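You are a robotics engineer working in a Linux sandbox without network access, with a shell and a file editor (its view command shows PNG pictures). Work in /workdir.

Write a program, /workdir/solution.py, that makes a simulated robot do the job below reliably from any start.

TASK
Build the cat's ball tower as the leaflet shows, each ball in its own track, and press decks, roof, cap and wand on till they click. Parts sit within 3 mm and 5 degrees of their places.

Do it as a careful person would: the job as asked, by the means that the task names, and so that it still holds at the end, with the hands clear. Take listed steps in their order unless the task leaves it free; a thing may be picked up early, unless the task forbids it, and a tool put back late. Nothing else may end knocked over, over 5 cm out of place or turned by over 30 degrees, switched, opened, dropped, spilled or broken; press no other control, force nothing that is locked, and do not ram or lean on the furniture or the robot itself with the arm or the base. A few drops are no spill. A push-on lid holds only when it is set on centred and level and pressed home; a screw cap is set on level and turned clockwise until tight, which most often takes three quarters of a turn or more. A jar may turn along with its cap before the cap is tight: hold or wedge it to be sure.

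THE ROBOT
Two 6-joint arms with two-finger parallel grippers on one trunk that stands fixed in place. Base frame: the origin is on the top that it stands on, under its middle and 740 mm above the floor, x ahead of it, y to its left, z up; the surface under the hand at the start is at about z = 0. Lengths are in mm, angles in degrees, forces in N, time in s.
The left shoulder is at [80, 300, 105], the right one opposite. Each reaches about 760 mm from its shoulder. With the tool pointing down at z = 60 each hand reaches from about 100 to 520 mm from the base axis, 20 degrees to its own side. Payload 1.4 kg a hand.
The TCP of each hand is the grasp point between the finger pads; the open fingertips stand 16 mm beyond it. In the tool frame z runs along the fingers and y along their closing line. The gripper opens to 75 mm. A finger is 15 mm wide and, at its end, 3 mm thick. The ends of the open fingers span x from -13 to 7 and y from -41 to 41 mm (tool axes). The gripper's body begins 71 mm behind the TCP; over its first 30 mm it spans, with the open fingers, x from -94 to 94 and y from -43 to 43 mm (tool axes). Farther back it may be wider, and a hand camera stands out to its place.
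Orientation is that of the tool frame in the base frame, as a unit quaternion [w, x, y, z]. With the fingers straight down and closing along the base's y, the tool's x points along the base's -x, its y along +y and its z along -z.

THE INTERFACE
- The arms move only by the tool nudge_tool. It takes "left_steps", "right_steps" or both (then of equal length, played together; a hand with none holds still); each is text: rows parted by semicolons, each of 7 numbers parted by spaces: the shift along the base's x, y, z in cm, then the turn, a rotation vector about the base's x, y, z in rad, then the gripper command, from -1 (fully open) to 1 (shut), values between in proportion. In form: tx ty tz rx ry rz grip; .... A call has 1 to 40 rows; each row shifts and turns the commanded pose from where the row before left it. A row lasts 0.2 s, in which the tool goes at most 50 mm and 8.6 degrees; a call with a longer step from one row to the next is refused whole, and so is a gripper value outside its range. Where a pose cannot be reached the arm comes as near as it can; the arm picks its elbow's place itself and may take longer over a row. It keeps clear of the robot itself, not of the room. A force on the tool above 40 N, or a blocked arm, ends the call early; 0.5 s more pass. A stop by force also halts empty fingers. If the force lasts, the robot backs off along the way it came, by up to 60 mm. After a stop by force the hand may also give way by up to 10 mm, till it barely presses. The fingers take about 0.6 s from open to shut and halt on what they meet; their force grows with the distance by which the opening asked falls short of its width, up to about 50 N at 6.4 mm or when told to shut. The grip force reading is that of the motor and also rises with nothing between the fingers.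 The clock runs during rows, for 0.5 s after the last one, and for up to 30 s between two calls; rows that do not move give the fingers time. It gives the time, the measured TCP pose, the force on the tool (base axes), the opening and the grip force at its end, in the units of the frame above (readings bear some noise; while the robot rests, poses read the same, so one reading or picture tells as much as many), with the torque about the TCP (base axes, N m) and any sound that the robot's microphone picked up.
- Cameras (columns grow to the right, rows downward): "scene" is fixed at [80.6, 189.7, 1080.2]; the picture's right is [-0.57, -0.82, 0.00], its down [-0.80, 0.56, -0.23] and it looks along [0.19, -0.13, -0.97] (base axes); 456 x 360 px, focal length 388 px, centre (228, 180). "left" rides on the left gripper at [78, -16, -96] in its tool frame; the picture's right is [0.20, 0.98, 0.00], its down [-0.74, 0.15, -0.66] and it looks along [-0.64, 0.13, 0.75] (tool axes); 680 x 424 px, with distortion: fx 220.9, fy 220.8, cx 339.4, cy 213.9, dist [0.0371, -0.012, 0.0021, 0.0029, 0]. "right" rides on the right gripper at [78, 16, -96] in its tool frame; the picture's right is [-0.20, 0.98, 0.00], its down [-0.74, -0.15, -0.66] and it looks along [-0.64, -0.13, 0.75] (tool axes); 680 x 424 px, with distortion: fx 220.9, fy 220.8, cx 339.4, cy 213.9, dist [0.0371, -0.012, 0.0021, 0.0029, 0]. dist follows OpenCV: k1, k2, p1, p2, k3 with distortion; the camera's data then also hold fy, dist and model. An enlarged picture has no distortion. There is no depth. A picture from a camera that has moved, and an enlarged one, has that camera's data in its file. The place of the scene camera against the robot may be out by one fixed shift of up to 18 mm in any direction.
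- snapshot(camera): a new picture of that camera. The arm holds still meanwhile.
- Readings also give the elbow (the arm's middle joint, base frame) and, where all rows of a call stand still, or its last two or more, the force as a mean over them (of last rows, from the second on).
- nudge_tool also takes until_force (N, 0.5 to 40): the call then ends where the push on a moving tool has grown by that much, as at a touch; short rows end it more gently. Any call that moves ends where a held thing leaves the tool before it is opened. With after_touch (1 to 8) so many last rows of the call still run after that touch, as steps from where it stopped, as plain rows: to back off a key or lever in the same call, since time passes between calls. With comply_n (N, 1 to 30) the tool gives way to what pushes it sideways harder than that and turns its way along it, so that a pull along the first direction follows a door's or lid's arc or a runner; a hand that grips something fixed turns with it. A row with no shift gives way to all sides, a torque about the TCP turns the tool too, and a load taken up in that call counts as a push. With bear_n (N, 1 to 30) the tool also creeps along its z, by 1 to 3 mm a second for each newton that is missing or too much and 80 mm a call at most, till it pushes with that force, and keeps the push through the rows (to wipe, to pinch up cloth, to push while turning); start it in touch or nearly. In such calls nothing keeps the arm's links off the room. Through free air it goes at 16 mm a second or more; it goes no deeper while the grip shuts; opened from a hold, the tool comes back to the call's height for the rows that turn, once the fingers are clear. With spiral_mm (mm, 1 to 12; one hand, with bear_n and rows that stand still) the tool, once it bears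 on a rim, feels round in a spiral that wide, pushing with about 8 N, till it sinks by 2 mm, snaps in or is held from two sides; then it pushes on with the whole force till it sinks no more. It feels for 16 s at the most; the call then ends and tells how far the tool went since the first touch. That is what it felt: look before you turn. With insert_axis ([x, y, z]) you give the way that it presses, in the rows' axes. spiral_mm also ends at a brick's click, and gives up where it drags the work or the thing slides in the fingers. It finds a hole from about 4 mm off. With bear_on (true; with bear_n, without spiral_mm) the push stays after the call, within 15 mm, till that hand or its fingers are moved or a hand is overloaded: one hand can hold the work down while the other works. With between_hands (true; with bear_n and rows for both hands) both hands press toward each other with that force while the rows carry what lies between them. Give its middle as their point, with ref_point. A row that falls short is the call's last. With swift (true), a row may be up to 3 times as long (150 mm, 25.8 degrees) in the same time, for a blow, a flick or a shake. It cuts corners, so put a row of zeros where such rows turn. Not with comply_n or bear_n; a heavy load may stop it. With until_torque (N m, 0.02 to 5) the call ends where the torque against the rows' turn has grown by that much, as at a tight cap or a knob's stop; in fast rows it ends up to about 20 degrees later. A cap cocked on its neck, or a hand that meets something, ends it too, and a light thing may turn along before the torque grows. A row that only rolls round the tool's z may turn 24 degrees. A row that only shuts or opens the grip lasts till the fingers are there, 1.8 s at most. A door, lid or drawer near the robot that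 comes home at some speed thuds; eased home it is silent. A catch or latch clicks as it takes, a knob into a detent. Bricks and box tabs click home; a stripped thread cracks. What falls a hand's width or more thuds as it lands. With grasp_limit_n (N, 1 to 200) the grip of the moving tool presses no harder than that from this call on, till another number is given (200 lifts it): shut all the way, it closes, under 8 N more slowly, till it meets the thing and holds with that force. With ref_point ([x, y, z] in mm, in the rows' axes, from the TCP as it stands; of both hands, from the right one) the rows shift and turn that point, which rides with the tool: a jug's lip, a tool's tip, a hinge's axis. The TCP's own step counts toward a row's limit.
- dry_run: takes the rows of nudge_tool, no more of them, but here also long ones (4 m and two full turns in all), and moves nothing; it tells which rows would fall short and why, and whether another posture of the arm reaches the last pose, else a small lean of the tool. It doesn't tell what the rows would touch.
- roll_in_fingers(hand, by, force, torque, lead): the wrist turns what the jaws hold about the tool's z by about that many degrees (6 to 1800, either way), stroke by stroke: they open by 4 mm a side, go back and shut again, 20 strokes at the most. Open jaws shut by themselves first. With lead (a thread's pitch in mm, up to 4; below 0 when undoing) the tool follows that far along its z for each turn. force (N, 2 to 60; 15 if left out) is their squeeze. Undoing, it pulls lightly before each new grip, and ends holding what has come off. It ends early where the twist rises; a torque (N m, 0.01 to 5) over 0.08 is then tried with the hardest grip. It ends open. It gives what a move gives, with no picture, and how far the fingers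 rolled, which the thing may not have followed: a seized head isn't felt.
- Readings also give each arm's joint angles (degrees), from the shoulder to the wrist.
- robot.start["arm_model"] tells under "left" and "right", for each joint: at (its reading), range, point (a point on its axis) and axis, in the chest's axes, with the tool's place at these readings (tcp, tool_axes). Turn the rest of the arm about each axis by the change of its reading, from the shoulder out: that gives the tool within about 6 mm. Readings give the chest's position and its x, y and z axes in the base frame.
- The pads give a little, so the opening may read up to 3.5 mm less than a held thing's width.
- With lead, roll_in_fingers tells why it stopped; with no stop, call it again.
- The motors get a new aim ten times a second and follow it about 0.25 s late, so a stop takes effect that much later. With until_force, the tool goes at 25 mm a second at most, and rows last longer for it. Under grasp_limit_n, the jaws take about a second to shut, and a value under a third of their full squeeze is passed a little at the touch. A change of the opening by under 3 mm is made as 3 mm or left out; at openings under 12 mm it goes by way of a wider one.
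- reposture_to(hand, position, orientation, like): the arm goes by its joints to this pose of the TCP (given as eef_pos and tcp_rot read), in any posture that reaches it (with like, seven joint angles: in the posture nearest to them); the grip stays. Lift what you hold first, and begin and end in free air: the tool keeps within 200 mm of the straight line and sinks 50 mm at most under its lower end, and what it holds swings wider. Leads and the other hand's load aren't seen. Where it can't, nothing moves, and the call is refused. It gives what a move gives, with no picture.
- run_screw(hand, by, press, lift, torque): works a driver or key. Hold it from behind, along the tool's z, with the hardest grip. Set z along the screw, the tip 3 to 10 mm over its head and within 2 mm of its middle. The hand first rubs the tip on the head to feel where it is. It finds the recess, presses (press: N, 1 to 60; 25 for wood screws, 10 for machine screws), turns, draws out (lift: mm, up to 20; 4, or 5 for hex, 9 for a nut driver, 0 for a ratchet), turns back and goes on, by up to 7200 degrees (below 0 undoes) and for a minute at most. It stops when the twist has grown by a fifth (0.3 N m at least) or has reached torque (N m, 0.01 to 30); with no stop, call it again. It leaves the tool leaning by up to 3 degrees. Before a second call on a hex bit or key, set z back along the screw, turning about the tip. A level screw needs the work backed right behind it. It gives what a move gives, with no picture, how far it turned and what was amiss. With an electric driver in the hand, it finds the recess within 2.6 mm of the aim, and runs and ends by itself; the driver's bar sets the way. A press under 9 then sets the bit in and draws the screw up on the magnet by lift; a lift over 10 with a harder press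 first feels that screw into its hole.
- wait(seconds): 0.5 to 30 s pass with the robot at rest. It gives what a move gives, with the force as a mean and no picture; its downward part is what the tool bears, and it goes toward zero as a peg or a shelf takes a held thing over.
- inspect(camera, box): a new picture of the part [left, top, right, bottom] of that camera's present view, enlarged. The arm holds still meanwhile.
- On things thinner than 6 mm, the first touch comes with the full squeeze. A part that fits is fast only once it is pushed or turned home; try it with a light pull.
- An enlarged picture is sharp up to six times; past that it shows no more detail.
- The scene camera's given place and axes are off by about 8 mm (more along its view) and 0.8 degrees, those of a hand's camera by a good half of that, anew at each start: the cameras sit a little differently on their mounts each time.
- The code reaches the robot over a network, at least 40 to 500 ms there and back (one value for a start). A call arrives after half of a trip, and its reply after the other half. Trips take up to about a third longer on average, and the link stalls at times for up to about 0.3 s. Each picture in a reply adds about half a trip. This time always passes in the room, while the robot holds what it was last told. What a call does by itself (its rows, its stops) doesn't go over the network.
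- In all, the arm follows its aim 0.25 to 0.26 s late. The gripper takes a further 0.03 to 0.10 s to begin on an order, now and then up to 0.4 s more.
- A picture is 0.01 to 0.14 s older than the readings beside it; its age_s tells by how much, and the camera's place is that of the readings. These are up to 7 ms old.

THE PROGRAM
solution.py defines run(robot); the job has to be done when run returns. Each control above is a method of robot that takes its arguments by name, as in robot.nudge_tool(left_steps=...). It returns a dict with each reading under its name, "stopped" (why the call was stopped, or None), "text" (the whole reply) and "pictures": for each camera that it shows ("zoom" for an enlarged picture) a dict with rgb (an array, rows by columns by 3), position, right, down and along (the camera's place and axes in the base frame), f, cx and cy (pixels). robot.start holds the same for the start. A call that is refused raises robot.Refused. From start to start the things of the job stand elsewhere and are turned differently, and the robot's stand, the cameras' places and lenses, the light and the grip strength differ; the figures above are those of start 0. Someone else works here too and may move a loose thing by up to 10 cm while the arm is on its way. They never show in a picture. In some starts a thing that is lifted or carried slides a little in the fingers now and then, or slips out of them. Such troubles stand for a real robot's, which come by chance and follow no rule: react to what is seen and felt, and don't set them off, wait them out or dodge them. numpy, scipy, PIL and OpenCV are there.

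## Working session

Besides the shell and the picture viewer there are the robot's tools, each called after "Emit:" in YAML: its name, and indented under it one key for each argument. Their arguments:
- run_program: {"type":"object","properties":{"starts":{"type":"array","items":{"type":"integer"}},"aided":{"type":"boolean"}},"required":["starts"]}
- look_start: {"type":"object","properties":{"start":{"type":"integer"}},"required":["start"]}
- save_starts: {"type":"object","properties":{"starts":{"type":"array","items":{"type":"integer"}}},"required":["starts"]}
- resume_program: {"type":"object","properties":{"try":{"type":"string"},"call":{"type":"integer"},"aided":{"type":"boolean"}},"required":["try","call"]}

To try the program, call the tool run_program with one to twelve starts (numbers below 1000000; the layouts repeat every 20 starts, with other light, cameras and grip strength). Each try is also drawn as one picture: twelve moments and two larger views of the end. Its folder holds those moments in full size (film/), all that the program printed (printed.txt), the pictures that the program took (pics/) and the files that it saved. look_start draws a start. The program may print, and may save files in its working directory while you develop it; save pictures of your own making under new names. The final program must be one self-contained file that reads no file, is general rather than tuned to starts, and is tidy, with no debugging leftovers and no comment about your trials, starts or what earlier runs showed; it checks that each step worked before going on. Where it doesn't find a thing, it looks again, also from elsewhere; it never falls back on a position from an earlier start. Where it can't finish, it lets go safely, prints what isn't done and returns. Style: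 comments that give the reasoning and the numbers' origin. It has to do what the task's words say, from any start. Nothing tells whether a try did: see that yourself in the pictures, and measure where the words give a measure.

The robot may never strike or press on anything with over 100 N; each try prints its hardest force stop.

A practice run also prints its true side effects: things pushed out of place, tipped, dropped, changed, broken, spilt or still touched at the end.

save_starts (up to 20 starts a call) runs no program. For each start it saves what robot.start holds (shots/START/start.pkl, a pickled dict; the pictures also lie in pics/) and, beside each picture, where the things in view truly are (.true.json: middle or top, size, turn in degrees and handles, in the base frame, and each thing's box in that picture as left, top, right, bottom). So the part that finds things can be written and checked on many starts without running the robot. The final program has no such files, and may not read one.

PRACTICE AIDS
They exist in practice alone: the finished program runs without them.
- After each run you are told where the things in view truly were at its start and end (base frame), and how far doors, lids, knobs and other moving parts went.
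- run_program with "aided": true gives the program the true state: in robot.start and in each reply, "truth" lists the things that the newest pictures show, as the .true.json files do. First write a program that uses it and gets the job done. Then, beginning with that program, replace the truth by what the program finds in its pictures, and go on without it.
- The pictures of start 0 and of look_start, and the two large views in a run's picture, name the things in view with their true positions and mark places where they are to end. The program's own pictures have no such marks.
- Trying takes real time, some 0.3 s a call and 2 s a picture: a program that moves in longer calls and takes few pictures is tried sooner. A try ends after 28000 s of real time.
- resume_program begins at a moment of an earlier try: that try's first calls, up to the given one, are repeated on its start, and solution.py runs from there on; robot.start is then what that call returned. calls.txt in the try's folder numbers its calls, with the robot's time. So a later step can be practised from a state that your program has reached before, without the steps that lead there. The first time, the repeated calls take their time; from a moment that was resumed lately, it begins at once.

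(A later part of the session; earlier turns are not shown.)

View /workdir/pics/leaflets.png

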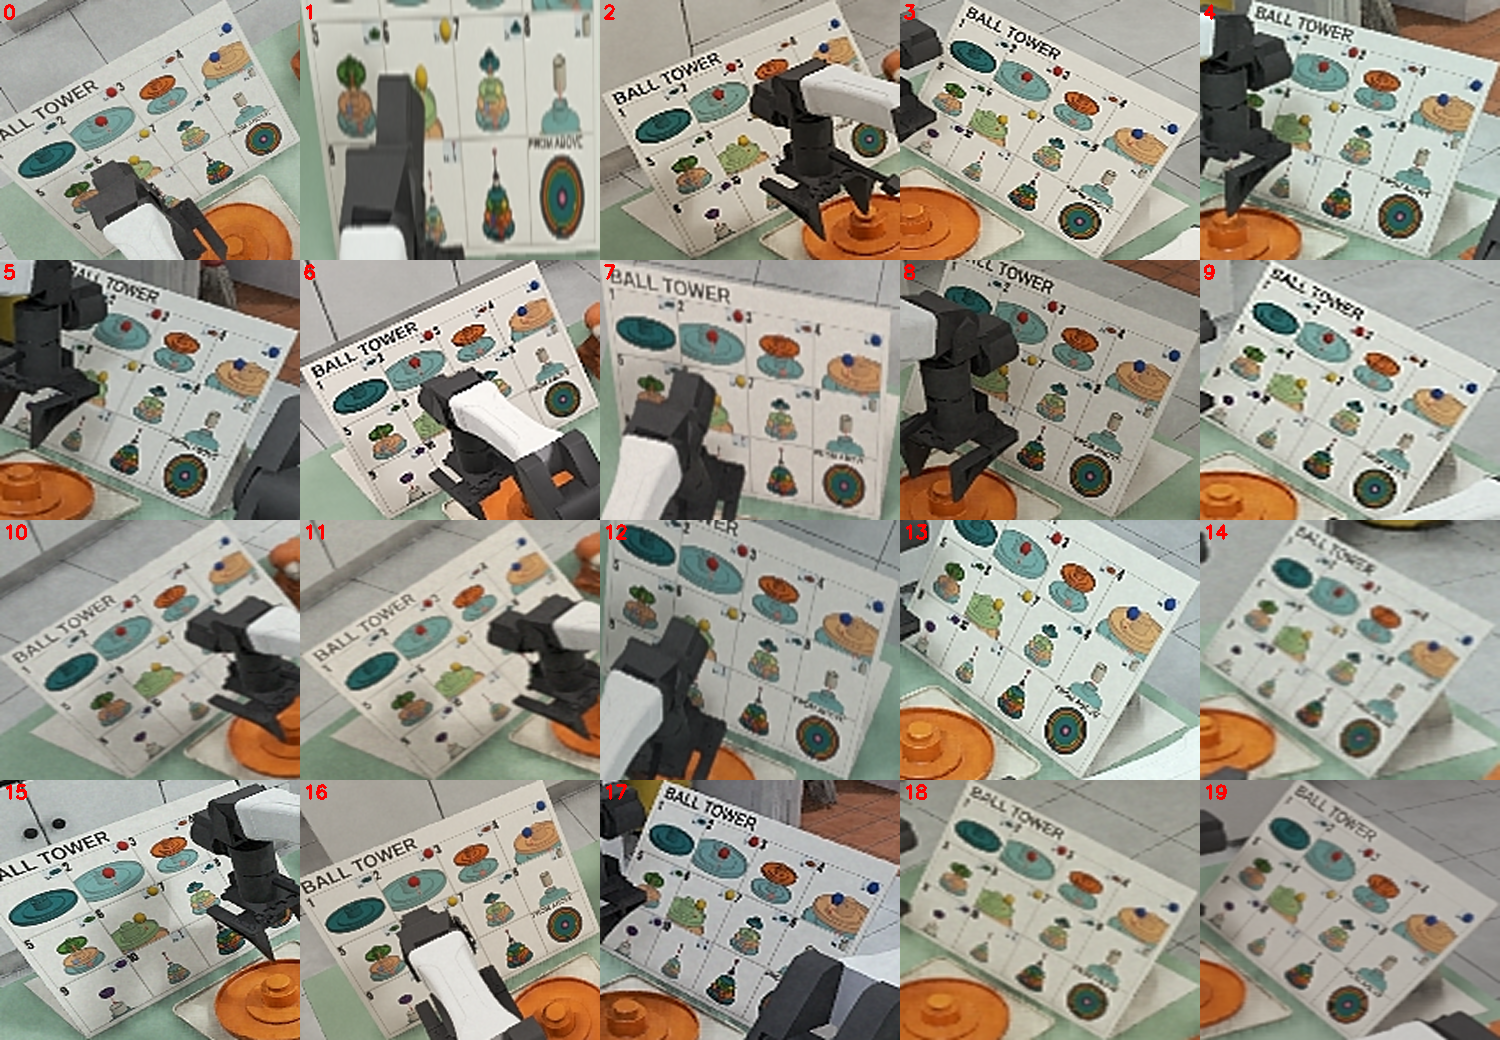

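Emit:
run_program:
  starts: [5004,17328,40215,77118,123403,250912,388809,512345,730114,999987]

```text
start 5004: the program ran to its end; ended at 790 s after 365 calls; force stops 0; side effects: none; picture: runs/027_start5004/film.png
truly, at the start (base frame, mm): ball tower foot middle [367.0, 42.0, 30.0], turned -91.0 degrees; track ball middle [279.0, 369.0, 22.0], turned -88.0 degrees; track ball middle [281.0, 299.0, 22.0], turned -88.0 degrees; track ball middle [283.0, 229.0, 22.0], turned -88.0 degrees; catnip pot middle [286.0, -157.0, 28.0], turned -84.0 degrees; wide deck middle [434.0, 304.0, 33.0], turned -88.0 degrees; narrow deck middle [480.0, -202.0, 33.0], turned -84.0 degrees; tower roof middle [341.0, -280.0, 24.0], turned -84.0 degrees; vented cap middle [358.0, -149.0, 16.0], turned -84.0 degrees; teaser wand middle [545.0, -304.0, 59.0], turned -84.0 degrees; parts tray middle [389.0, 303.0, 7.0], turned -88.0 degrees; parts tray middle [416.0, -229.0, 9.0], turned -84.0 degrees; leaflet middle [664.0, 298.0, 133.0], turned -89.0 degrees; orange t-shirt middle [673.0, -41.0, 32.0], its own corners (two of the hem, then the upper outer ends) [[594.0, -45.0, 1.0], [666.0, -37.0, 1.0], [722.0, -139.0, 1.0], [618.0, 36.0, 1.0]], the middle of its top edge [757.0, -64.0, 5.0], 21% lying open
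truly, at the end (base frame, mm): ball tower foot middle [367.0, 42.0, 30.0], turned -91.0 degrees; track ball middle [299.0, 98.0, 24.0], turned -145.0 degrees; track ball middle [309.0, 88.0, 70.0], turned -127.0 degrees; track ball middle [322.0, 79.0, 116.0], turned -110.0 degrees; catnip pot middle [368.0, 43.0, 181.0], turned -67.0 degrees; wide deck middle [367.0, 42.0, 77.0], turned -129.0 degrees; narrow deck middle [367.0, 42.0, 123.0], turned -48.0 degrees; tower roof middle [367.0, 42.0, 160.0], turned -38.0 degrees; vented cap middle [368.0, 43.0, 210.0], turned -117.0 degrees; teaser wand middle [368.0, 43.0, 264.0], turned -27.0 degrees; parts tray middle [389.0, 303.0, 7.0], turned -88.0 degrees; parts tray middle [417.0, -229.0, 9.0], turned -84.0 degrees; leaflet middle [664.0, 298.0, 133.0], turned -89.0 degrees
Trouble with the wand: the wand cannot be lined up.
Trouble with the wand: the wand caught on the rim.

start 17328: the program ran to its end; ended at 702 s after 328 calls; force stops 0; side effects: none; picture: runs/027_start17328/film.png
truly, at the start (base frame, mm): ball tower foot middle [379.0, 62.0, 30.0], turned -86.0 degrees; track ball middle [282.0, 390.0, 22.0], turned -90.0 degrees; track ball middle [282.0, 320.0, 22.0], turned -90.0 degrees; track ball middle [282.0, 250.0, 22.0], turned -90.0 degrees; catnip pot middle [272.0, -137.0, 28.0], turned -99.0 degrees; wide deck middle [435.0, 320.0, 33.0], turned -90.0 degrees; narrow deck middle [447.0, -230.0, 33.0], turned -99.0 degrees; tower roof middle [293.0, -270.0, 24.0], turned -99.0 degrees; vented cap middle [343.0, -148.0, 16.0], turned -99.0 degrees; teaser wand middle [484.0, -346.0, 59.0], turned -99.0 degrees; parts tray middle [390.0, 320.0, 7.0],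 turned -90.0 degrees; parts tray middle [379.0, -240.0, 9.0], turned -99.0 degrees; leaflet middle [667.0, 355.0, 133.0], turned -89.0 degrees; orange t-shirt middle [673.0, -41.0, 32.0], its own corners (two of the hem, then the upper outer ends) [[594.0, -45.0, 1.0], [666.0, -37.0, 1.0], [722.0, -139.0, 1.0], [618.0, 36.0, 1.0]], the middle of its top edge [757.0, -64.0, 5.0], 21% lying open
truly, at the end (base frame, mm): ball tower foot middle [379.0, 62.0, 30.0], turned -86.0 degrees; track ball middle [309.0, 116.0, 24.0], turned -149.0 degrees; track ball middle [321.0, 107.0, 70.0], turned -132.0 degrees; track ball middle [332.0, 97.0, 116.0], turned -115.0 degrees; catnip pot middle [380.0, 62.0, 181.0], turned -91.0 degrees; wide deck middle [379.0, 62.0, 77.0], turned -130.0 degrees; narrow deck middle [379.0, 62.0, 123.0], turned -61.0 degrees; tower roof middle [379.0, 62.0, 160.0], turned -57.0 degrees; vented cap middle [380.0, 62.0, 210.0], turned -118.0 degrees; teaser wand middle [380.0, 62.0, 264.0], turned -46.0 degrees; parts tray middle [390.0, 320.0, 7.0], turned -90.0 degrees; parts tray middle [379.0, -240.0, 9.0], turned -99.0 degrees; leaflet middle [667.0, 355.0, 133.0], turned -89.0 degrees
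Trouble with the wand: the wand caught on the rim.

start 40215: the program ran to its end; ended at 593 s after 309 calls; force stops 0; side effects: none; picture: runs/027_start40215/film.png
truly, at the start (base frame, mm): ball tower foot middle [326.0, 60.0, 30.0], turned -89.0 degrees; track ball middle [232.0, 336.0, 22.0], turned -90.0 degrees; track ball middle [232.0, 266.0, 22.0], turned -90.0 degrees; catnip pot middle [211.0, -115.0, 28.0], turned -89.0 degrees; wide deck middle [385.0, 336.0, 33.0], turned -90.0 degrees; narrow deck middle [400.0, -178.0, 33.0], turned -89.0 degrees; tower roof middle [255.0, -243.0, 24.0], turned -89.0 degrees; vented cap middle [283.0, -115.0, 16.0], turned -89.0 degrees; teaser wand middle [455.0, -286.0, 59.0], turned -89.0 degrees; parts tray middle [340.0, 336.0, 7.0], turned -90.0 degrees; parts tray middle [334.0, -199.0, 9.0], turned -89.0 degrees; leaflet middle [623.0, 356.0, 133.0], turned -90.0 degrees; orange t-shirt middle [623.0, -41.0, 32.0], its own corners (two of the hem, then the upper outer ends) [[544.0, -45.0, 1.0], [616.0, -37.0, 1.0], [672.0, -139.0, 1.0], [568.0, 36.0, 1.0]], the middle of its top edge [707.0, -64.0, 5.0], 21% lying open
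truly, at the end (base frame, mm): ball tower foot middle [326.0, 60.0, 30.0], turned -89.0 degrees; track ball middle [258.0, 116.0, 24.0], turned -133.0 degrees; track ball middle [273.0, 103.0, 70.0], turned 178.0 degrees; track ball middle [280.0, 97.0, 116.0], turned -82.0 degrees; catnip pot middle [326.0, 60.0, 181.0], turned -86.0 degrees; wide deck middle [326.0, 60.0, 77.0], turned -138.0 degrees; narrow deck middle [326.0, 60.0, 123.0], turned -55.0 degrees; tower roof middle [326.0, 60.0, 160.0], turned -13.0 degrees; vented cap middle [326.0, 60.0, 210.0], turned -112.0 degrees; teaser wand middle [326.0, 60.0, 264.0], turned -41.0 degrees; parts tray middle [340.0, 336.0, 7.0], turned -90.0 degrees; parts tray middle [335.0, -199.0, 9.0], turned -89.0 degrees; leaflet middle [623.0, 356.0, 133.0], turned -90.0 degrees

start 77118: the program ran to its end; ended at 561 s after 305 calls; force stops 0; side effects: none; picture: runs/027_start77118/film.png
truly, at the start (base frame, mm): ball tower foot middle [377.0, -141.0, 30.0], turned -92.0 degrees; track ball middle [282.0, 190.0, 22.0], turned -90.0 degrees; track ball middle [282.0, 120.0, 22.0], turned -90.0 degrees; track ball middle [282.0, 50.0, 22.0], turned -90.0 degrees; catnip pot middle [259.0, -410.0, 28.0], turned -70.0 degrees; wide deck middle [435.0, 120.0, 33.0], turned -90.0 degrees; narrow deck middle [458.0, -405.0, 33.0], turned -70.0 degrees; tower roof middle [343.0, -515.0, 24.0], turned -70.0 degrees; vented cap middle [327.0, -384.0, 16.0], turned -70.0 degrees; teaser wand middle [546.0, -487.0, 59.0], turned -70.0 degrees; parts tray middle [390.0, 120.0, 7.0], turned -90.0 degrees; leaflet middle [660.0, 140.0, 133.0], turned -90.0 degrees; parts tray middle [403.0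, -447.0, 9.0], turned -70.0 degrees
truly, at the end (base frame, mm): ball tower foot middle [377.0, -141.0, 30.0], turned -92.0 degrees; track ball middle [326.0, -69.0, 24.0], turned -117.0 degrees; track ball middle [334.0, -83.0, 70.0], turned -104.0 degrees; track ball middle [345.0, -94.0, 116.0], turned -94.0 degrees; catnip pot middle [377.0, -141.0, 181.0], turned -15.0 degrees; wide deck middle [377.0, -141.0, 77.0], turned -119.0 degrees; narrow deck middle [377.0, -141.0, 123.0], turned -26.0 degrees; tower roof middle [377.0, -141.0, 160.0], turned -4.0 degrees; vented cap middle [377.0, -141.0, 210.0], turned 4.0 degrees; teaser wand middle [377.0, -141.0, 264.0], turned -22.0 degrees; parts tray middle [403.0, -447.0, 9.0], turned -69.0 degrees; parts tray middle [390.0, 120.0, 7.0], turned -90.0 degrees; orange t-shirt middle [673.0, -241.0, 32.0], its own corners (two of the hem, then the upper outer ends) [[594.0, -245.0, 1.0], [666.0, -237.0, 1.0], [722.0, -339.0, 1.0], [618.0, -164.0, 1.0]], the middle of its top edge [757.0, -264.0, 5.0], 21% lying open; leaflet middle [660.0, 140.0, 133.0], turned -90.0 degrees

start 123403: the program ran to its end; ended at 526 s after 291 calls; force stops 0; side effects: none; picture: runs/027_start123403/film.png
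truly, at the start (base frame, mm): ball tower foot middle [325.0, -99.0, 30.0], turned -85.0 degrees; track ball middle [232.0, 240.0, 22.0], turned -90.0 degrees; track ball middle [232.0, 170.0, 22.0], turned -90.0 degrees; track ball middle [232.0, 100.0, 22.0], turned -90.0 degrees; catnip pot middle [235.0, -282.0, 28.0], turned -99.0 degrees; wide deck middle [385.0, 170.0, 33.0], turned -90.0 degrees; narrow deck middle [412.0, -374.0, 33.0], turned -99.0 degrees; tower roof middle [258.0, -414.0, 24.0], turned -99.0 degrees; vented cap middle [306.0, -292.0, 16.0], turned -99.0 degrees; teaser wand middle [449.0, -489.0, 59.0], turned -99.0 degrees; parts tray middle [343.0, -384.0, 9.0], turned -99.0 degrees; parts tray middle [340.0, 170.0, 7.0], turned -90.0 degrees; leaflet middle [617.0, 162.0, 133.0], turned -88.0 degrees; orange t-shirt middle [623.0, -191.0, 32.0], its own corners (two of the hem, then the upper outer ends) [[544.0, -195.0, 1.0], [616.0, -187.0, 1.0], [672.0, -289.0, 1.0], [568.0, -114.0, 1.0]], the middle of its top edge [707.0, -214.0, 5.0], 21% lying open
truly, at the end (base frame, mm): ball tower foot middle [325.0, -99.0, 30.0], turned -85.0 degrees; track ball middle [277.0, -25.0, 24.0], turned -87.0 degrees; track ball middle [284.0, -37.0, 70.0], turned -110.0 degrees; track ball middle [293.0, -51.0, 116.0], turned -98.0 degrees; catnip pot middle [325.0, -99.0, 181.0], turned -29.0 degrees; wide deck middle [325.0, -99.0, 77.0], turned -125.0 degrees; narrow deck middle [325.0, -99.0, 123.0], turned -53.0 degrees; tower roof middle [325.0, -99.0, 160.0], turned -36.0 degrees; vented cap middle [325.0, -99.0, 210.0], turned -131.0 degrees; teaser wand middle [325.0, -99.0, 264.0], turned -37.0 degrees; parts tray middle [343.0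, -384.0, 9.0], turned -99.0 degrees; parts tray middle [340.0, 170.0, 7.0], turned -90.0 degrees; leaflet middle [617.0, 162.0, 133.0], turned -88.0 degrees; orange t-shirt middle [623.0, -191.0, 32.0], its own corners (two of the hem, then the upper outer ends) [[544.0, -195.0, 1.0], [616.0, -187.0, 1.0], [672.0, -289.0, 1.0], [568.0, -114.0, 1.0]], the middle of its top edge [707.0, -214.0, 5.0], 21% lying open

start 250912: the program ran to its end; ended at 611 s after 307 calls; force stops 0; side effects: none; picture: runs/027_start250912/film.png
truly, at the start (base frame, mm): ball tower foot middle [344.0, 0.0, 30.0], turned 87.0 degrees; track ball middle [282.0, 340.0, 22.0], turned -90.0 degrees; track ball middle [282.0, 270.0, 22.0], turned -90.0 degrees; track ball middle [282.0, 200.0, 22.0], turned -90.0 degrees; wide deck middle [435.0, 270.0, 33.0], turned -90.0 degrees; narrow deck middle [444.0, -265.0, 33.0], turned -86.0 degrees; tower roof middle [303.0, -338.0, 24.0], turned -86.0 degrees; vented cap middle [324.0, -208.0, 16.0], turned -86.0 degrees; teaser wand middle [506.0, -369.0, 59.0], turned -86.0 degrees; parts tray middle [390.0, 270.0, 7.0], turned -90.0 degrees; parts tray middle [380.0, -290.0, 9.0], turned -86.0 degrees; leaflet middle [660.0, 290.0, 133.0], turned -90.0 degrees; orange t-shirt middle [673.0, -91.0, 32.0], its own corners (two of the hem, then the upper outer ends) [[594.0, -95.0, 1.0], [666.0, -87.0, 1.0], [722.0, -189.0, 1.0], [618.0, -14.0, 1.0]], the middle of its top edge [757.0, -114.0, 5.0], 21% lying open
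truly, at the end (base frame, mm): ball tower foot middle [344.0, 0.0, 30.0], turned 87.0 degrees; track ball middle [280.0, 61.0, 24.0], turned -147.0 degrees; track ball middle [290.0, 52.0, 70.0], turned -130.0 degrees; track ball middle [302.0, 41.0, 116.0], turned -114.0 degrees; catnip pot middle [344.0, 0.0, 181.0], turned -35.0 degrees; wide deck middle [344.0, 0.0, 77.0], turned -133.0 degrees; narrow deck middle [344.0, 0.0, 123.0], turned -44.0 degrees; tower roof middle [344.0, 0.0, 160.0], turned -30.0 degrees; vented cap middle [344.0, 0.0, 210.0], turned -3.0 degrees; teaser wand middle [344.0, 0.0, 264.0], turned -29.0 degrees; parts tray middle [380.0, -290.0, 9.0], turned -86.0 degrees; parts tray middle [390.0, 270.0, 7.0], turned -90.0 degrees; leaflet middle [660.0, 290.0, 133.0], turned -90.0 degrees
Trouble with the cap: the cap is not where it was.

start 388809: the program ran to its end; ended at 566 s after 305 calls; force stops 0; side effects: none; picture: runs/027_start388809/film.png
truly, at the start (base frame, mm): ball tower foot middle [379.0, -87.0, 30.0], turned -85.0 degrees; track ball middle [282.0, 240.0, 22.0], turned -90.0 degrees; track ball middle [282.0, 170.0, 22.0], turned -90.0 degrees; track ball middle [282.0, 100.0, 22.0], turned -90.0 degrees; catnip pot middle [252.0, -318.0, 28.0], turned -78.0 degrees; wide deck middle [435.0, 170.0, 33.0], turned -90.0 degrees; narrow deck middle [450.0, -344.0, 33.0], turned -78.0 degrees; tower roof middle [319.0, -435.0, 24.0], turned -78.0 degrees; vented cap middle [323.0, -303.0, 16.0], turned -78.0 degrees; teaser wand middle [524.0, -439.0, 59.0], turned -78.0 degrees; parts tray middle [389.0, -377.0, 9.0], turned -78.0 degrees; parts tray middle [390.0, 170.0, 7.0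], turned -90.0 degrees; leaflet middle [669.0, 212.0, 133.0], turned -92.0 degrees; orange t-shirt middle [673.0, -191.0, 32.0], its own corners (two of the hem, then the upper outer ends) [[594.0, -195.0, 1.0], [666.0, -187.0, 1.0], [722.0, -289.0, 1.0], [618.0, -114.0, 1.0]], the middle of its top edge [757.0, -214.0, 5.0], 21% lying open
truly, at the end (base frame, mm): ball tower foot middle [379.0, -87.0, 30.0], turned -85.0 degrees; track ball middle [319.0, -23.0, 24.0], turned -117.0 degrees; track ball middle [327.0, -34.0, 70.0], turned -112.0 degrees; track ball middle [338.0, -45.0, 116.0], turned -103.0 degrees; catnip pot middle [380.0, -87.0, 181.0], turned 0.0 degrees; wide deck middle [379.0, -87.0, 77.0], turned -123.0 degrees; narrow deck middle [379.0, -87.0, 123.0], turned -37.0 degrees; tower roof middle [379.0, -87.0, 160.0], turned -15.0 degrees; vented cap middle [380.0, -87.0, 210.0], turned 16.0 degrees; teaser wand middle [380.0, -87.0, 264.0], turned -29.0 degrees; parts tray middle [389.0, -377.0, 9.0], turned -78.0 degrees; parts tray middle [390.0, 170.0, 7.0], turned -90.0 degrees; leaflet middle [669.0, 212.0, 133.0], turned -92.0 degrees; orange t-shirt middle [673.0, -191.0, 32.0], its own corners (two of the hem, then the upper outer ends) [[594.0, -195.0, 1.0], [666.0, -187.0, 1.0], [722.0, -289.0, 1.0], [618.0, -114.0, 1.0]], the middle of its top edge [757.0, -214.0, 5.0], 21% lying open

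start 512345: the program ran to its end; ended at 596 s after 301 calls; force stops 0; side effects: none; picture: runs/027_start512345/film.png
truly, at the start (base frame, mm): ball tower foot middle [326.0, 6.0, 30.0], turned -83.0 degrees; track ball middle [232.0, 340.0, 22.0], turned -90.0 degrees; track ball middle [232.0, 270.0, 22.0], turned -90.0 degrees; track ball middle [232.0, 200.0, 22.0], turned -90.0 degrees; wide deck middle [385.0, 270.0, 33.0], turned -90.0 degrees; narrow deck middle [403.0, -254.0, 33.0], turned -81.0 degrees; tower roof middle [269.0, -340.0, 24.0], turned -81.0 degrees; teaser wand middle [473.0, -352.0, 59.0], turned -81.0 degrees; parts tray middle [340.0, 270.0, 7.0], turned -90.0 degrees; parts tray middle [341.0, -285.0, 9.0], turned -81.0 degrees; leaflet middle [620.0, 284.0, 133.0], turned -90.0 degrees; orange t-shirt middle [623.0, -91.0, 32.0], its own corners (two of the hem, then the upper outer ends) [[544.0, -95.0, 1.0], [616.0, -87.0, 1.0], [672.0, -189.0, 1.0], [568.0, -14.0, 1.0]], the middle of its top edge [707.0, -114.0, 5.0], 21% lying open
truly, at the end (base frame, mm): ball tower foot middle [326.0, 6.0, 30.0], turned -83.0 degrees; track ball middle [267.0, 70.0, 24.0], turned -111.0 degrees; track ball middle [277.0, 60.0, 70.0], turned -88.0 degrees; track ball middle [287.0, 49.0, 116.0], turned -107.0 degrees; catnip pot middle [325.0, 6.0, 181.0], turned -12.0 degrees; wide deck middle [326.0, 6.0, 77.0], turned -133.0 degrees; narrow deck middle [326.0, 6.0, 123.0], turned -38.0 degrees; tower roof middle [326.0, 6.0, 160.0], turned 6.0 degrees; vented cap middle [325.0, 6.0, 210.0], turned -124.0 degrees; teaser wand middle [325.0, 6.0, 264.0], turned -24.0 degrees; parts tray middle [341.0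, -285.0, 9.0], turned -81.0 degrees; parts tray middle [340.0, 270.0, 7.0], turned -90.0 degrees; leaflet middle [620.0, 284.0, 133.0], turned -90.0 degrees

start 730114: the program ran to its end; ended at 595 s after 312 calls; force stops 0; side effects: none; picture: runs/027_start730114/film.png
truly, at the start (base frame, mm): ball tower foot middle [380.0, -150.0, 30.0], turned -90.0 degrees; track ball middle [279.0, 116.0, 22.0], turned -93.0 degrees; track ball middle [275.0, 46.0, 22.0], turned -93.0 degrees; catnip pot middle [258.0, -327.0, 28.0], turned -89.0 degrees; wide deck middle [431.0, 109.0, 33.0], turned -93.0 degrees; narrow deck middle [447.0, -389.0, 33.0], turned -89.0 degrees; tower roof middle [302.0, -454.0, 24.0], turned -89.0 degrees; vented cap middle [330.0, -326.0, 16.0], turned -89.0 degrees; teaser wand middle [503.0, -497.0, 59.0], turned -89.0 degrees; parts tray middle [386.0, 111.0, 7.0], turned -93.0 degrees; leaflet middle [660.0, 140.0, 133.0], turned -90.0 degrees; parts tray middle [381.0, -410.0, 9.0], turned -89.0 degrees
truly, at the end (base frame, mm): ball tower foot middle [380.0, -150.0, 30.0], turned -90.0 degrees; track ball middle [327.0, -80.0, 24.0], turned -120.0 degrees; track ball middle [335.0, -95.0, 70.0], turned -126.0 degrees; track ball middle [350.0, -99.0, 116.0], turned -95.0 degrees; catnip pot middle [379.0, -150.0, 181.0], turned -16.0 degrees; wide deck middle [380.0, -150.0, 77.0], turned -121.0 degrees; narrow deck middle [380.0, -150.0, 123.0], turned -51.0 degrees; tower roof middle [380.0, -150.0, 160.0], turned -30.0 degrees; vented cap middle [379.0, -150.0, 210.0], turned -146.0 degrees; teaser wand middle [379.0, -150.0, 264.0], turned -39.0 degrees; parts tray middle [382.0,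 -410.0, 9.0], turned -89.0 degrees; parts tray middle [386.0, 111.0, 7.0], turned -93.0 degrees; orange t-shirt middle [673.0, -241.0, 32.0], its own corners (two of the hem, then the upper outer ends) [[594.0, -245.0, 1.0], [666.0, -237.0, 1.0], [722.0, -339.0, 1.0], [618.0, -164.0, 1.0]], the middle of its top edge [757.0, -264.0, 5.0], 21% lying open; leaflet middle [660.0, 140.0, 133.0], turned -90.0 degrees

start 999987: the program ran to its end; ended at 557 s after 294 calls; force stops 0; side effects: none; picture: runs/027_start999987/film.png
truly, at the start (base frame, mm): ball tower foot middle [320.0, -38.0, 30.0], turned -94.0 degrees; track ball middle [232.0, 290.0, 22.0], turned -90.0 degrees; track ball middle [232.0, 220.0, 22.0], turned -90.0 degrees; track ball middle [232.0, 150.0, 22.0], turned -90.0 degrees; wide deck middle [385.0, 220.0, 33.0], turned -90.0 degrees; narrow deck middle [421.0, -296.0, 33.0], turned -88.0 degrees; tower roof middle [277.0, -363.0, 24.0], turned -88.0 degrees; vented cap middle [303.0, -234.0, 16.0], turned -88.0 degrees; teaser wand middle [478.0, -403.0, 59.0], turned -88.0 degrees; parts tray middle [356.0, -318.0, 9.0], turned -88.0 degrees; parts tray middle [340.0, 220.0, 7.0], turned -90.0 degrees; leaflet middle [623.0, 262.0, 133.0], turned -89.0 degrees; orange t-shirt middle [623.0, -141.0, 32.0], its own corners (two of the hem, then the upper outer ends) [[544.0, -145.0, 1.0], [616.0, -137.0, 1.0], [672.0, -239.0, 1.0], [568.0, -64.0, 1.0]], the middle of its top edge [707.0, -164.0, 5.0], 21% lying open
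truly, at the end (base frame, mm): ball tower foot middle [320.0, -38.0, 30.0], turned -94.0 degrees; track ball middle [265.0, 32.0, 24.0], turned -99.0 degrees; track ball middle [273.0, 20.0, 70.0], turned -159.0 degrees; track ball middle [284.0, 8.0, 116.0], turned -104.0 degrees; catnip pot middle [320.0, -37.0, 181.0], turned -24.0 degrees; wide deck middle [320.0, -38.0, 77.0], turned -129.0 degrees; narrow deck middle [320.0, -38.0, 123.0], turned -43.0 degrees; tower roof middle [320.0, -38.0, 160.0], turned -27.0 degrees; vented cap middle [320.0, -37.0, 210.0], turned -129.0 degrees; teaser wand middle [320.0, -37.0, 264.0], turned -28.0 degrees; parts tray middle [356.0, -318.0, 9.0], turned -88.0 degrees; parts tray middle [340.0, 221.0, 7.0], turned -90.0 degrees; leaflet middle [623.0, 262.0, 133.0], turned -89.0 degrees; orange t-shirt middle [623.0, -141.0, 32.0], its own corners (two of the hem, then the upper outer ends) [[544.0, -145.0, 1.0], [616.0, -137.0, 1.0], [672.0, -239.0, 1.0], [568.0, -64.0, 1.0]], the middle of its top edge [707.0, -164.0, 5.0], 21% lying open
```

```bash
cd /workdir; md5sum solution.py runs/02[567]_start*/solution.py | cut -c1-32 | sort | uniq -c; for d in runs/02[567]_start*; do t=$(cut -c1-200 $d/printed.txt | sed 's/the [a-z]* arm stopped short.*held thing left.*/SLIP/' | tr '\n' '|'); [ -n "$t" ] && echo "$d: $t"; done; python3 - <<'EOF'
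import glob,cv2,json,numpy as np
tiles=[]
for d in sorted(glob.glob('/workdir/runs/02[567]_start*')):
    # the left hand's last picture that shows all three ball colours best
    best=None
    for f in sorted(glob.glob(d+'/pics/*_zoom.png'))[-45:]:
        im=cv2.imread(f); h,s,v=cv2.split(cv2.cvtColor(im,cv2.COLOR_BGR2HSV)); h=h.astype(int)*2
        c=[(((h-lo)%360<hi-lo)&(s>130)&(v>40)).sum() for lo,hi in((350,368),(213,240),(42,62))]
        if best is None or min(c)>best[0]: best=(min(c),im,f)
    im=cv2.resize(best[1],(272,170),interpolation=cv2.INTER_AREA); cv2.putText(im,d.split('start')[1],(3,14),0,.5,(255,255,255),3); cv2.putText(im,d.split('start')[1],(3,14),0,.5,(0,0,0),1); tiles.append(im)
cv2.imwrite('/workdir/pics/ends.png',np.vstack([np.hstack(tiles[i:i+5]) for i in range(0,30,5)]))
EOF
```

```text
     31 5aa0df44e9ca0ccf9ae00e2f70d4dc5d
runs/025_start100: Trouble with the wide deck: SLIP|Trouble with the roof: the roof is not where it was.|
runs/025_start102: Trouble with the roof: the roof is not where it was.|
runs/025_start103: Trouble with the catnip pot: the catnip pot is not where it was.|
runs/025_start106: Trouble with the narrow deck: SLIP|
runs/026_start110: Trouble with the cap: the cap is not where it was.|
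runs/026_start114: Trouble with the wide deck: SLIP|Trouble with the catnip pot: the catnip pot is not where it was.|
runs/026_start115: Trouble with the catnip pot: SLIP|
runs/026_start119: Trouble with the wide deck: SLIP|
runs/027_start17328: Trouble with the wand: the wand caught on the rim.|
runs/027_start250912: Trouble with the cap: the cap is not where it was.|
runs/027_start5004: Trouble with the wand: the wand cannot be lined up.|Trouble with the wand: the wand caught on the rim.|
```

View /workdir/pics/ends.png

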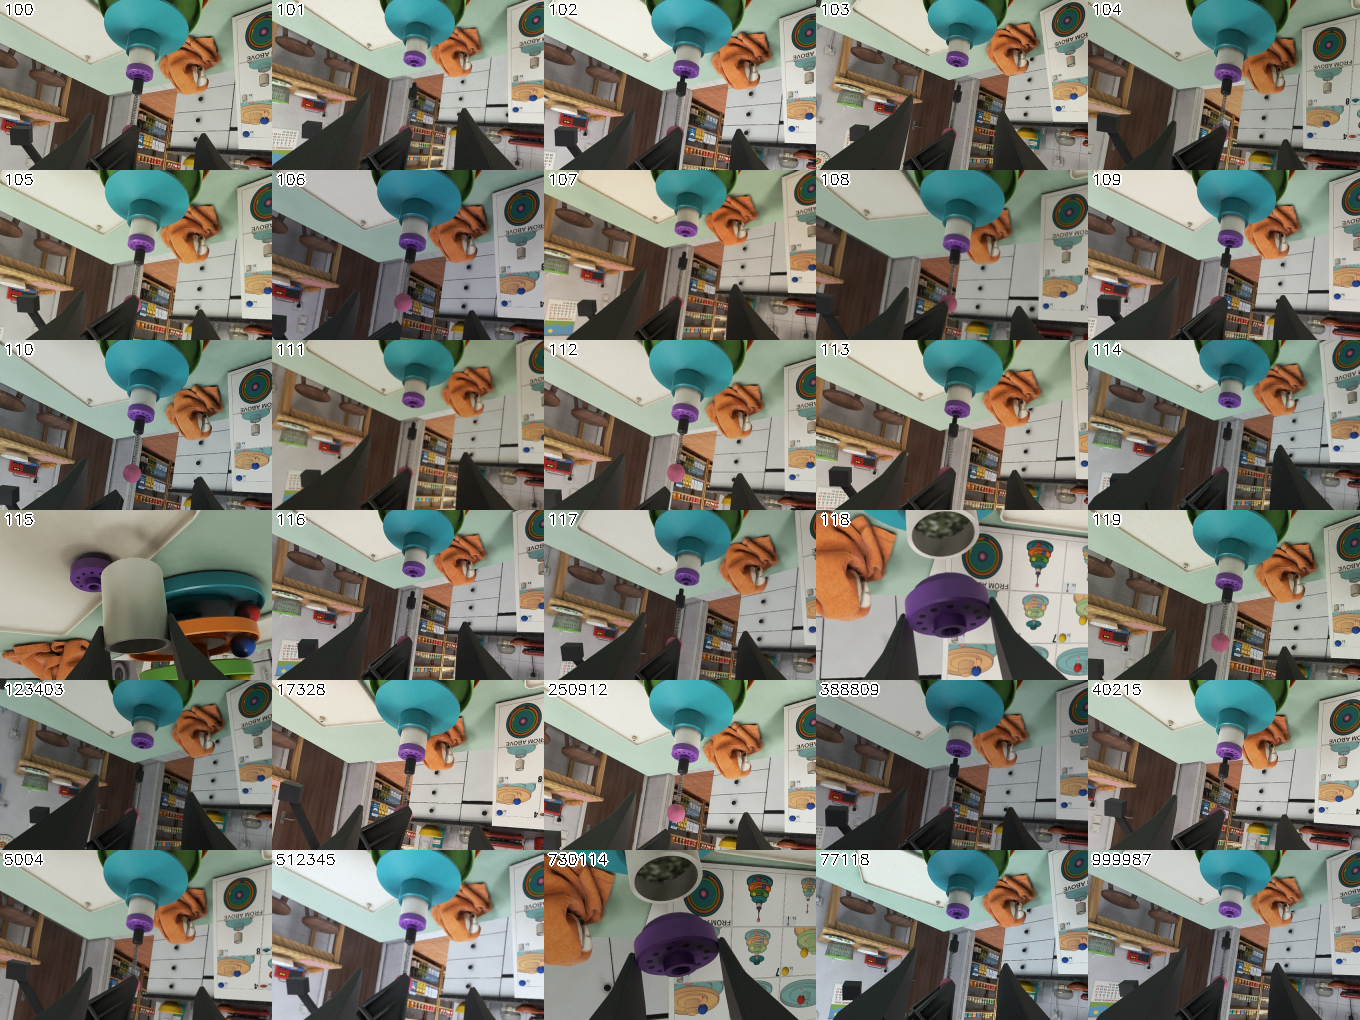

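```bash
cd /workdir && python3 - <<'EOF'
import glob,cv2,json,numpy as np
T={100:(365,-41),101:(372,-54),102:(362,-56),103:(325,-99),104:(367,42),105:(326,6),106:(373,-41),107:(320,-37),108:(379,62),109:(379,-87),110:(337,5),111:(359,-67),112:(344,0),113:(375,-91),114:(380,-150),115:(326,60),116:(377,-95),117:(326,-112),118:(377,-141),119:(366,-49)}
tiles=[]
for d in sorted(glob.glob('/workdir/runs/02[567]_start*')):
    n=int(d.split('start')[1]); t=np.array(T[100+n%20],float); u=(np.array([80,300])-t); u/=np.linalg.norm(u)
    balls=np.array([[*(t+u*r),z] for r,z in((87.7,24),(72.7,70),(57.7,116))])
    best=None
    for f in sorted(glob.glob(d+'/pics/*_zoom.json')):
        c=json.load(open(f)); c=c.get('camera',c); A=np.array([c['right'],c['down'],c['along']]); q=(balls-c['position'])@A.T
        if (q[:,2]<30).any() or c['position'][1]<t[1]+20: continue
        px=q[:,:2]/q[:,2:]*c['f']+[c['cx'],c['cy']]
        if (px<0).any() or (px>[680,424]).any(): continue
        im=cv2.imread(f[:-5]+'.png'); h,s,v=cv2.split(cv2.cvtColor(im,cv2.COLOR_BGR2HSV)); h=h.astype(int)*2
        sc=[]
        for p,dep,(lo,hi) in zip(px,q[:,2],((345,372),(211,245),(40,64))):
            r=int(35*c['f']/dep); m=((h-lo)%360<hi-lo)&(s>110); x,y=p.astype(int)
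            sc.append(m[max(y-r,0):y+r,max(x-r,0):x+r].sum()/r/r)
        if best is None or min(sc)>best[0]: best=(min(sc),im)
    im=cv2.resize(best[1],(272,170),interpolation=cv2.INTER_AREA); cv2.putText(im,str(n),(3,14),0,.5,(255,255,255),3); cv2.putText(im,str(n),(3,14),0,.5,(0,0,0),1); tiles.append(im)
cv2.imwrite('/workdir/pics/ends.png',np.vstack([np.hstack(tiles[i:i+5]) for i in range(0,30,5)]))
EOF
```

```text
(no output)
```

View /workdir/pics/ends.png

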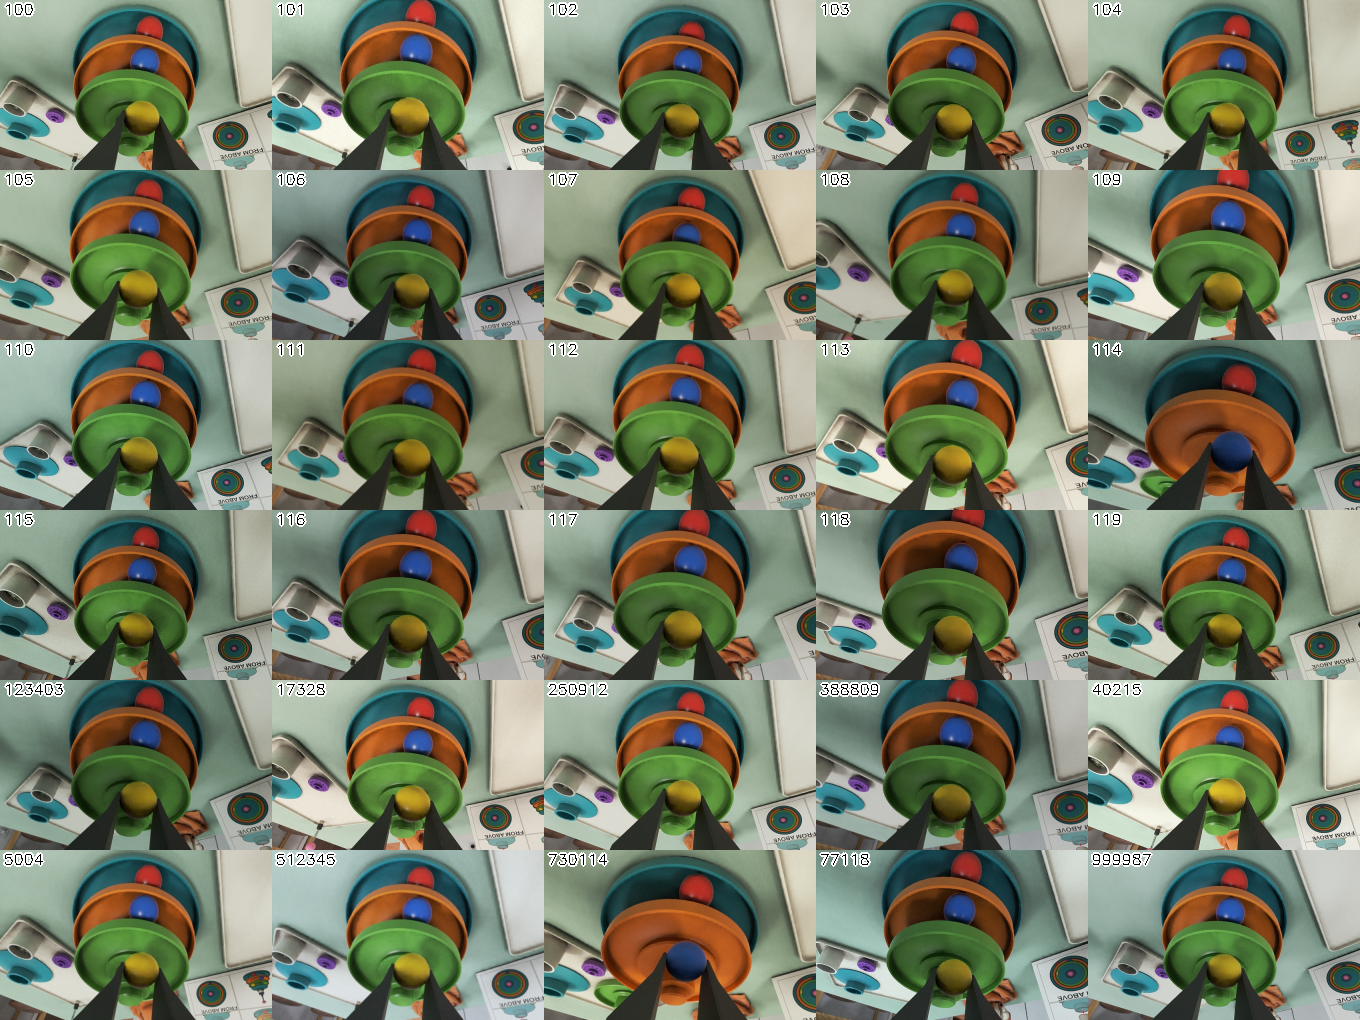

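```bash
cd /workdir && python3 - <<'EOF'
import glob,cv2,os,numpy as np
rows=[]
for d in ['025_start100','025_start106','026_start114','026_start115','026_start119']:
    fs=sorted(glob.glob(f'/workdir/runs/{d}/pics/*.png'))
    calls=[l.split() for l in open(f'/workdir/runs/{d}/calls.txt')]
    pics=[c for c in calls if c[3] in('inspect','snapshot')]; fs=[f for f in fs if not os.path.basename(f).startswith('000')]
    assert len(pics)==len(fs),(len(pics),len(fs))
    # a renewed search begins with a wide picture that follows a run of moves with no picture
    ks=[k for k in range(1,len(pics)) if pics[k][3]=='snapshot' and int(pics[k][0])-int(pics[k-1][0])>=7]
    k=ks[0]; print(d,[(pics[j][0],pics[j][1]) for j in (k-1,k)],len(ks))
    rows.append(np.vstack([cv2.resize(cv2.imread(fs[j]),(272,170),interpolation=cv2.INTER_AREA) for j in (k-1,k,k+1)]))
cv2.imwrite('/workdir/pics/slips.png',np.hstack(rows))
EOF
md5sum solution.py; grep -n -i "DBG\|truth\|pickle\|open(\|trial\|earlier\|layout\|imwrite" solution.py; grep -n "print(" solution.py
```

```text
5aa0df44e9ca0ccf9ae00e2f70d4dc5d  solution.py
1492:                print(f'Trouble with the {part.name}: {trouble}.')
1495:                print(f'The {part.name} sits in its place, but no click was heard.')
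1517:            print(f'Trouble in looking round: {trouble}.')
1520:                print('Not done:', ', '.join(part.name for part in self.to_do))
1528:                    print(f'Trouble in taking the {arm.side} hand away: {trouble}.')Traceback (most recent call last):
  File "<stdin>", line 10, in <module>
IndexError: list index out of range
```

View /workdir/pics/slips.png

```text
The path /workdir/pics/slips.png does not exist. Please provide a valid path.
```

```bash
cd /workdir && python3 - <<'EOF'
import glob,cv2,os,numpy as np
rows=[]
for d in ['025_start100','025_start106','026_start114','026_start115','026_start119']:
    fs=[f for f in sorted(glob.glob(f'/workdir/runs/{d}/pics/*.png')) if not os.path.basename(f).startswith('000')]
    calls=[l.split() for l in open(f'/workdir/runs/{d}/calls.txt')]
    pics=[c for c in calls if c[3] in('inspect','snapshot')]
    # a renewed search begins with a wide picture that follows a run of moves with no picture
    ks=[k for k in range(1,len(pics)) if pics[k][3]=='snapshot' and int(pics[k][0])-int(pics[k-1][0])>=4]
    k=ks[0]; print(d,[(c[1],c[3][:5]) for c in calls[int(pics[k-1][0])-1:int(pics[k][0])]],len(ks))
    rows.append(np.vstack([cv2.resize(cv2.imread(fs[j]),(272,170),interpolation=cv2.INTER_AREA) for j in (k-1,k,k+1)]))
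cv2.imwrite('/workdir/pics/slips.png',np.hstack(rows))
EOF
```

```text
025_start100 [('93.8', 'inspe'), ('97.0', 'nudge'), ('98.3', 'nudge'), ('101.1', 'nudge'), ('102.7', 'nudge'), ('106.5', 'nudge'), ('106.8', 'snaps')] 1
025_start106 [('182.2', 'inspe'), ('185.2', 'nudge'), ('187.0', 'nudge'), ('189.2', 'nudge'), ('190.5', 'nudge'), ('193.1', 'nudge'), ('194.6', 'nudge'), ('199.0', 'nudge'), ('199.2', 'snaps')] 1
026_start114 [('85.6', 'inspe'), ('89.0', 'nudge'), ('90.3', 'nudge'), ('92.9', 'nudge'), ('94.3', 'nudge'), ('98.2', 'nudge'), ('98.3', 'snaps')] 1
026_start115 [('338.5', 'inspe'), ('339.7', 'nudge'), ('342.5', 'nudge'), ('344.6', 'nudge'), ('347.2', 'nudge'), ('348.4', 'nudge'), ('351.0', 'nudge'), ('352.2', 'nudge'), ('356.8', 'nudge'), ('356.9', 'snaps')] 1
026_start119 [('84.4', 'inspe'), ('87.7', 'nudge'), ('89.2', 'nudge'), ('91.5', 'nudge'), ('92.8', 'nudge'), ('95.5', 'nudge'), ('97.0', 'nudge'), ('100.8', 'nudge'), ('101.1', 'snaps')] 1
```

View /workdir/pics/slips.png

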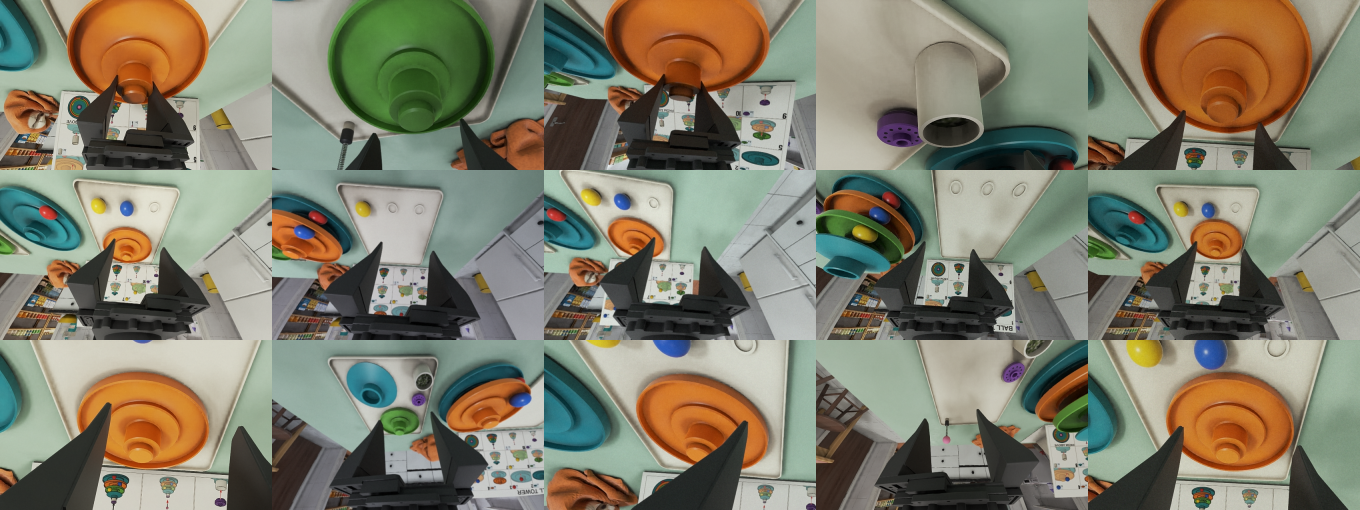

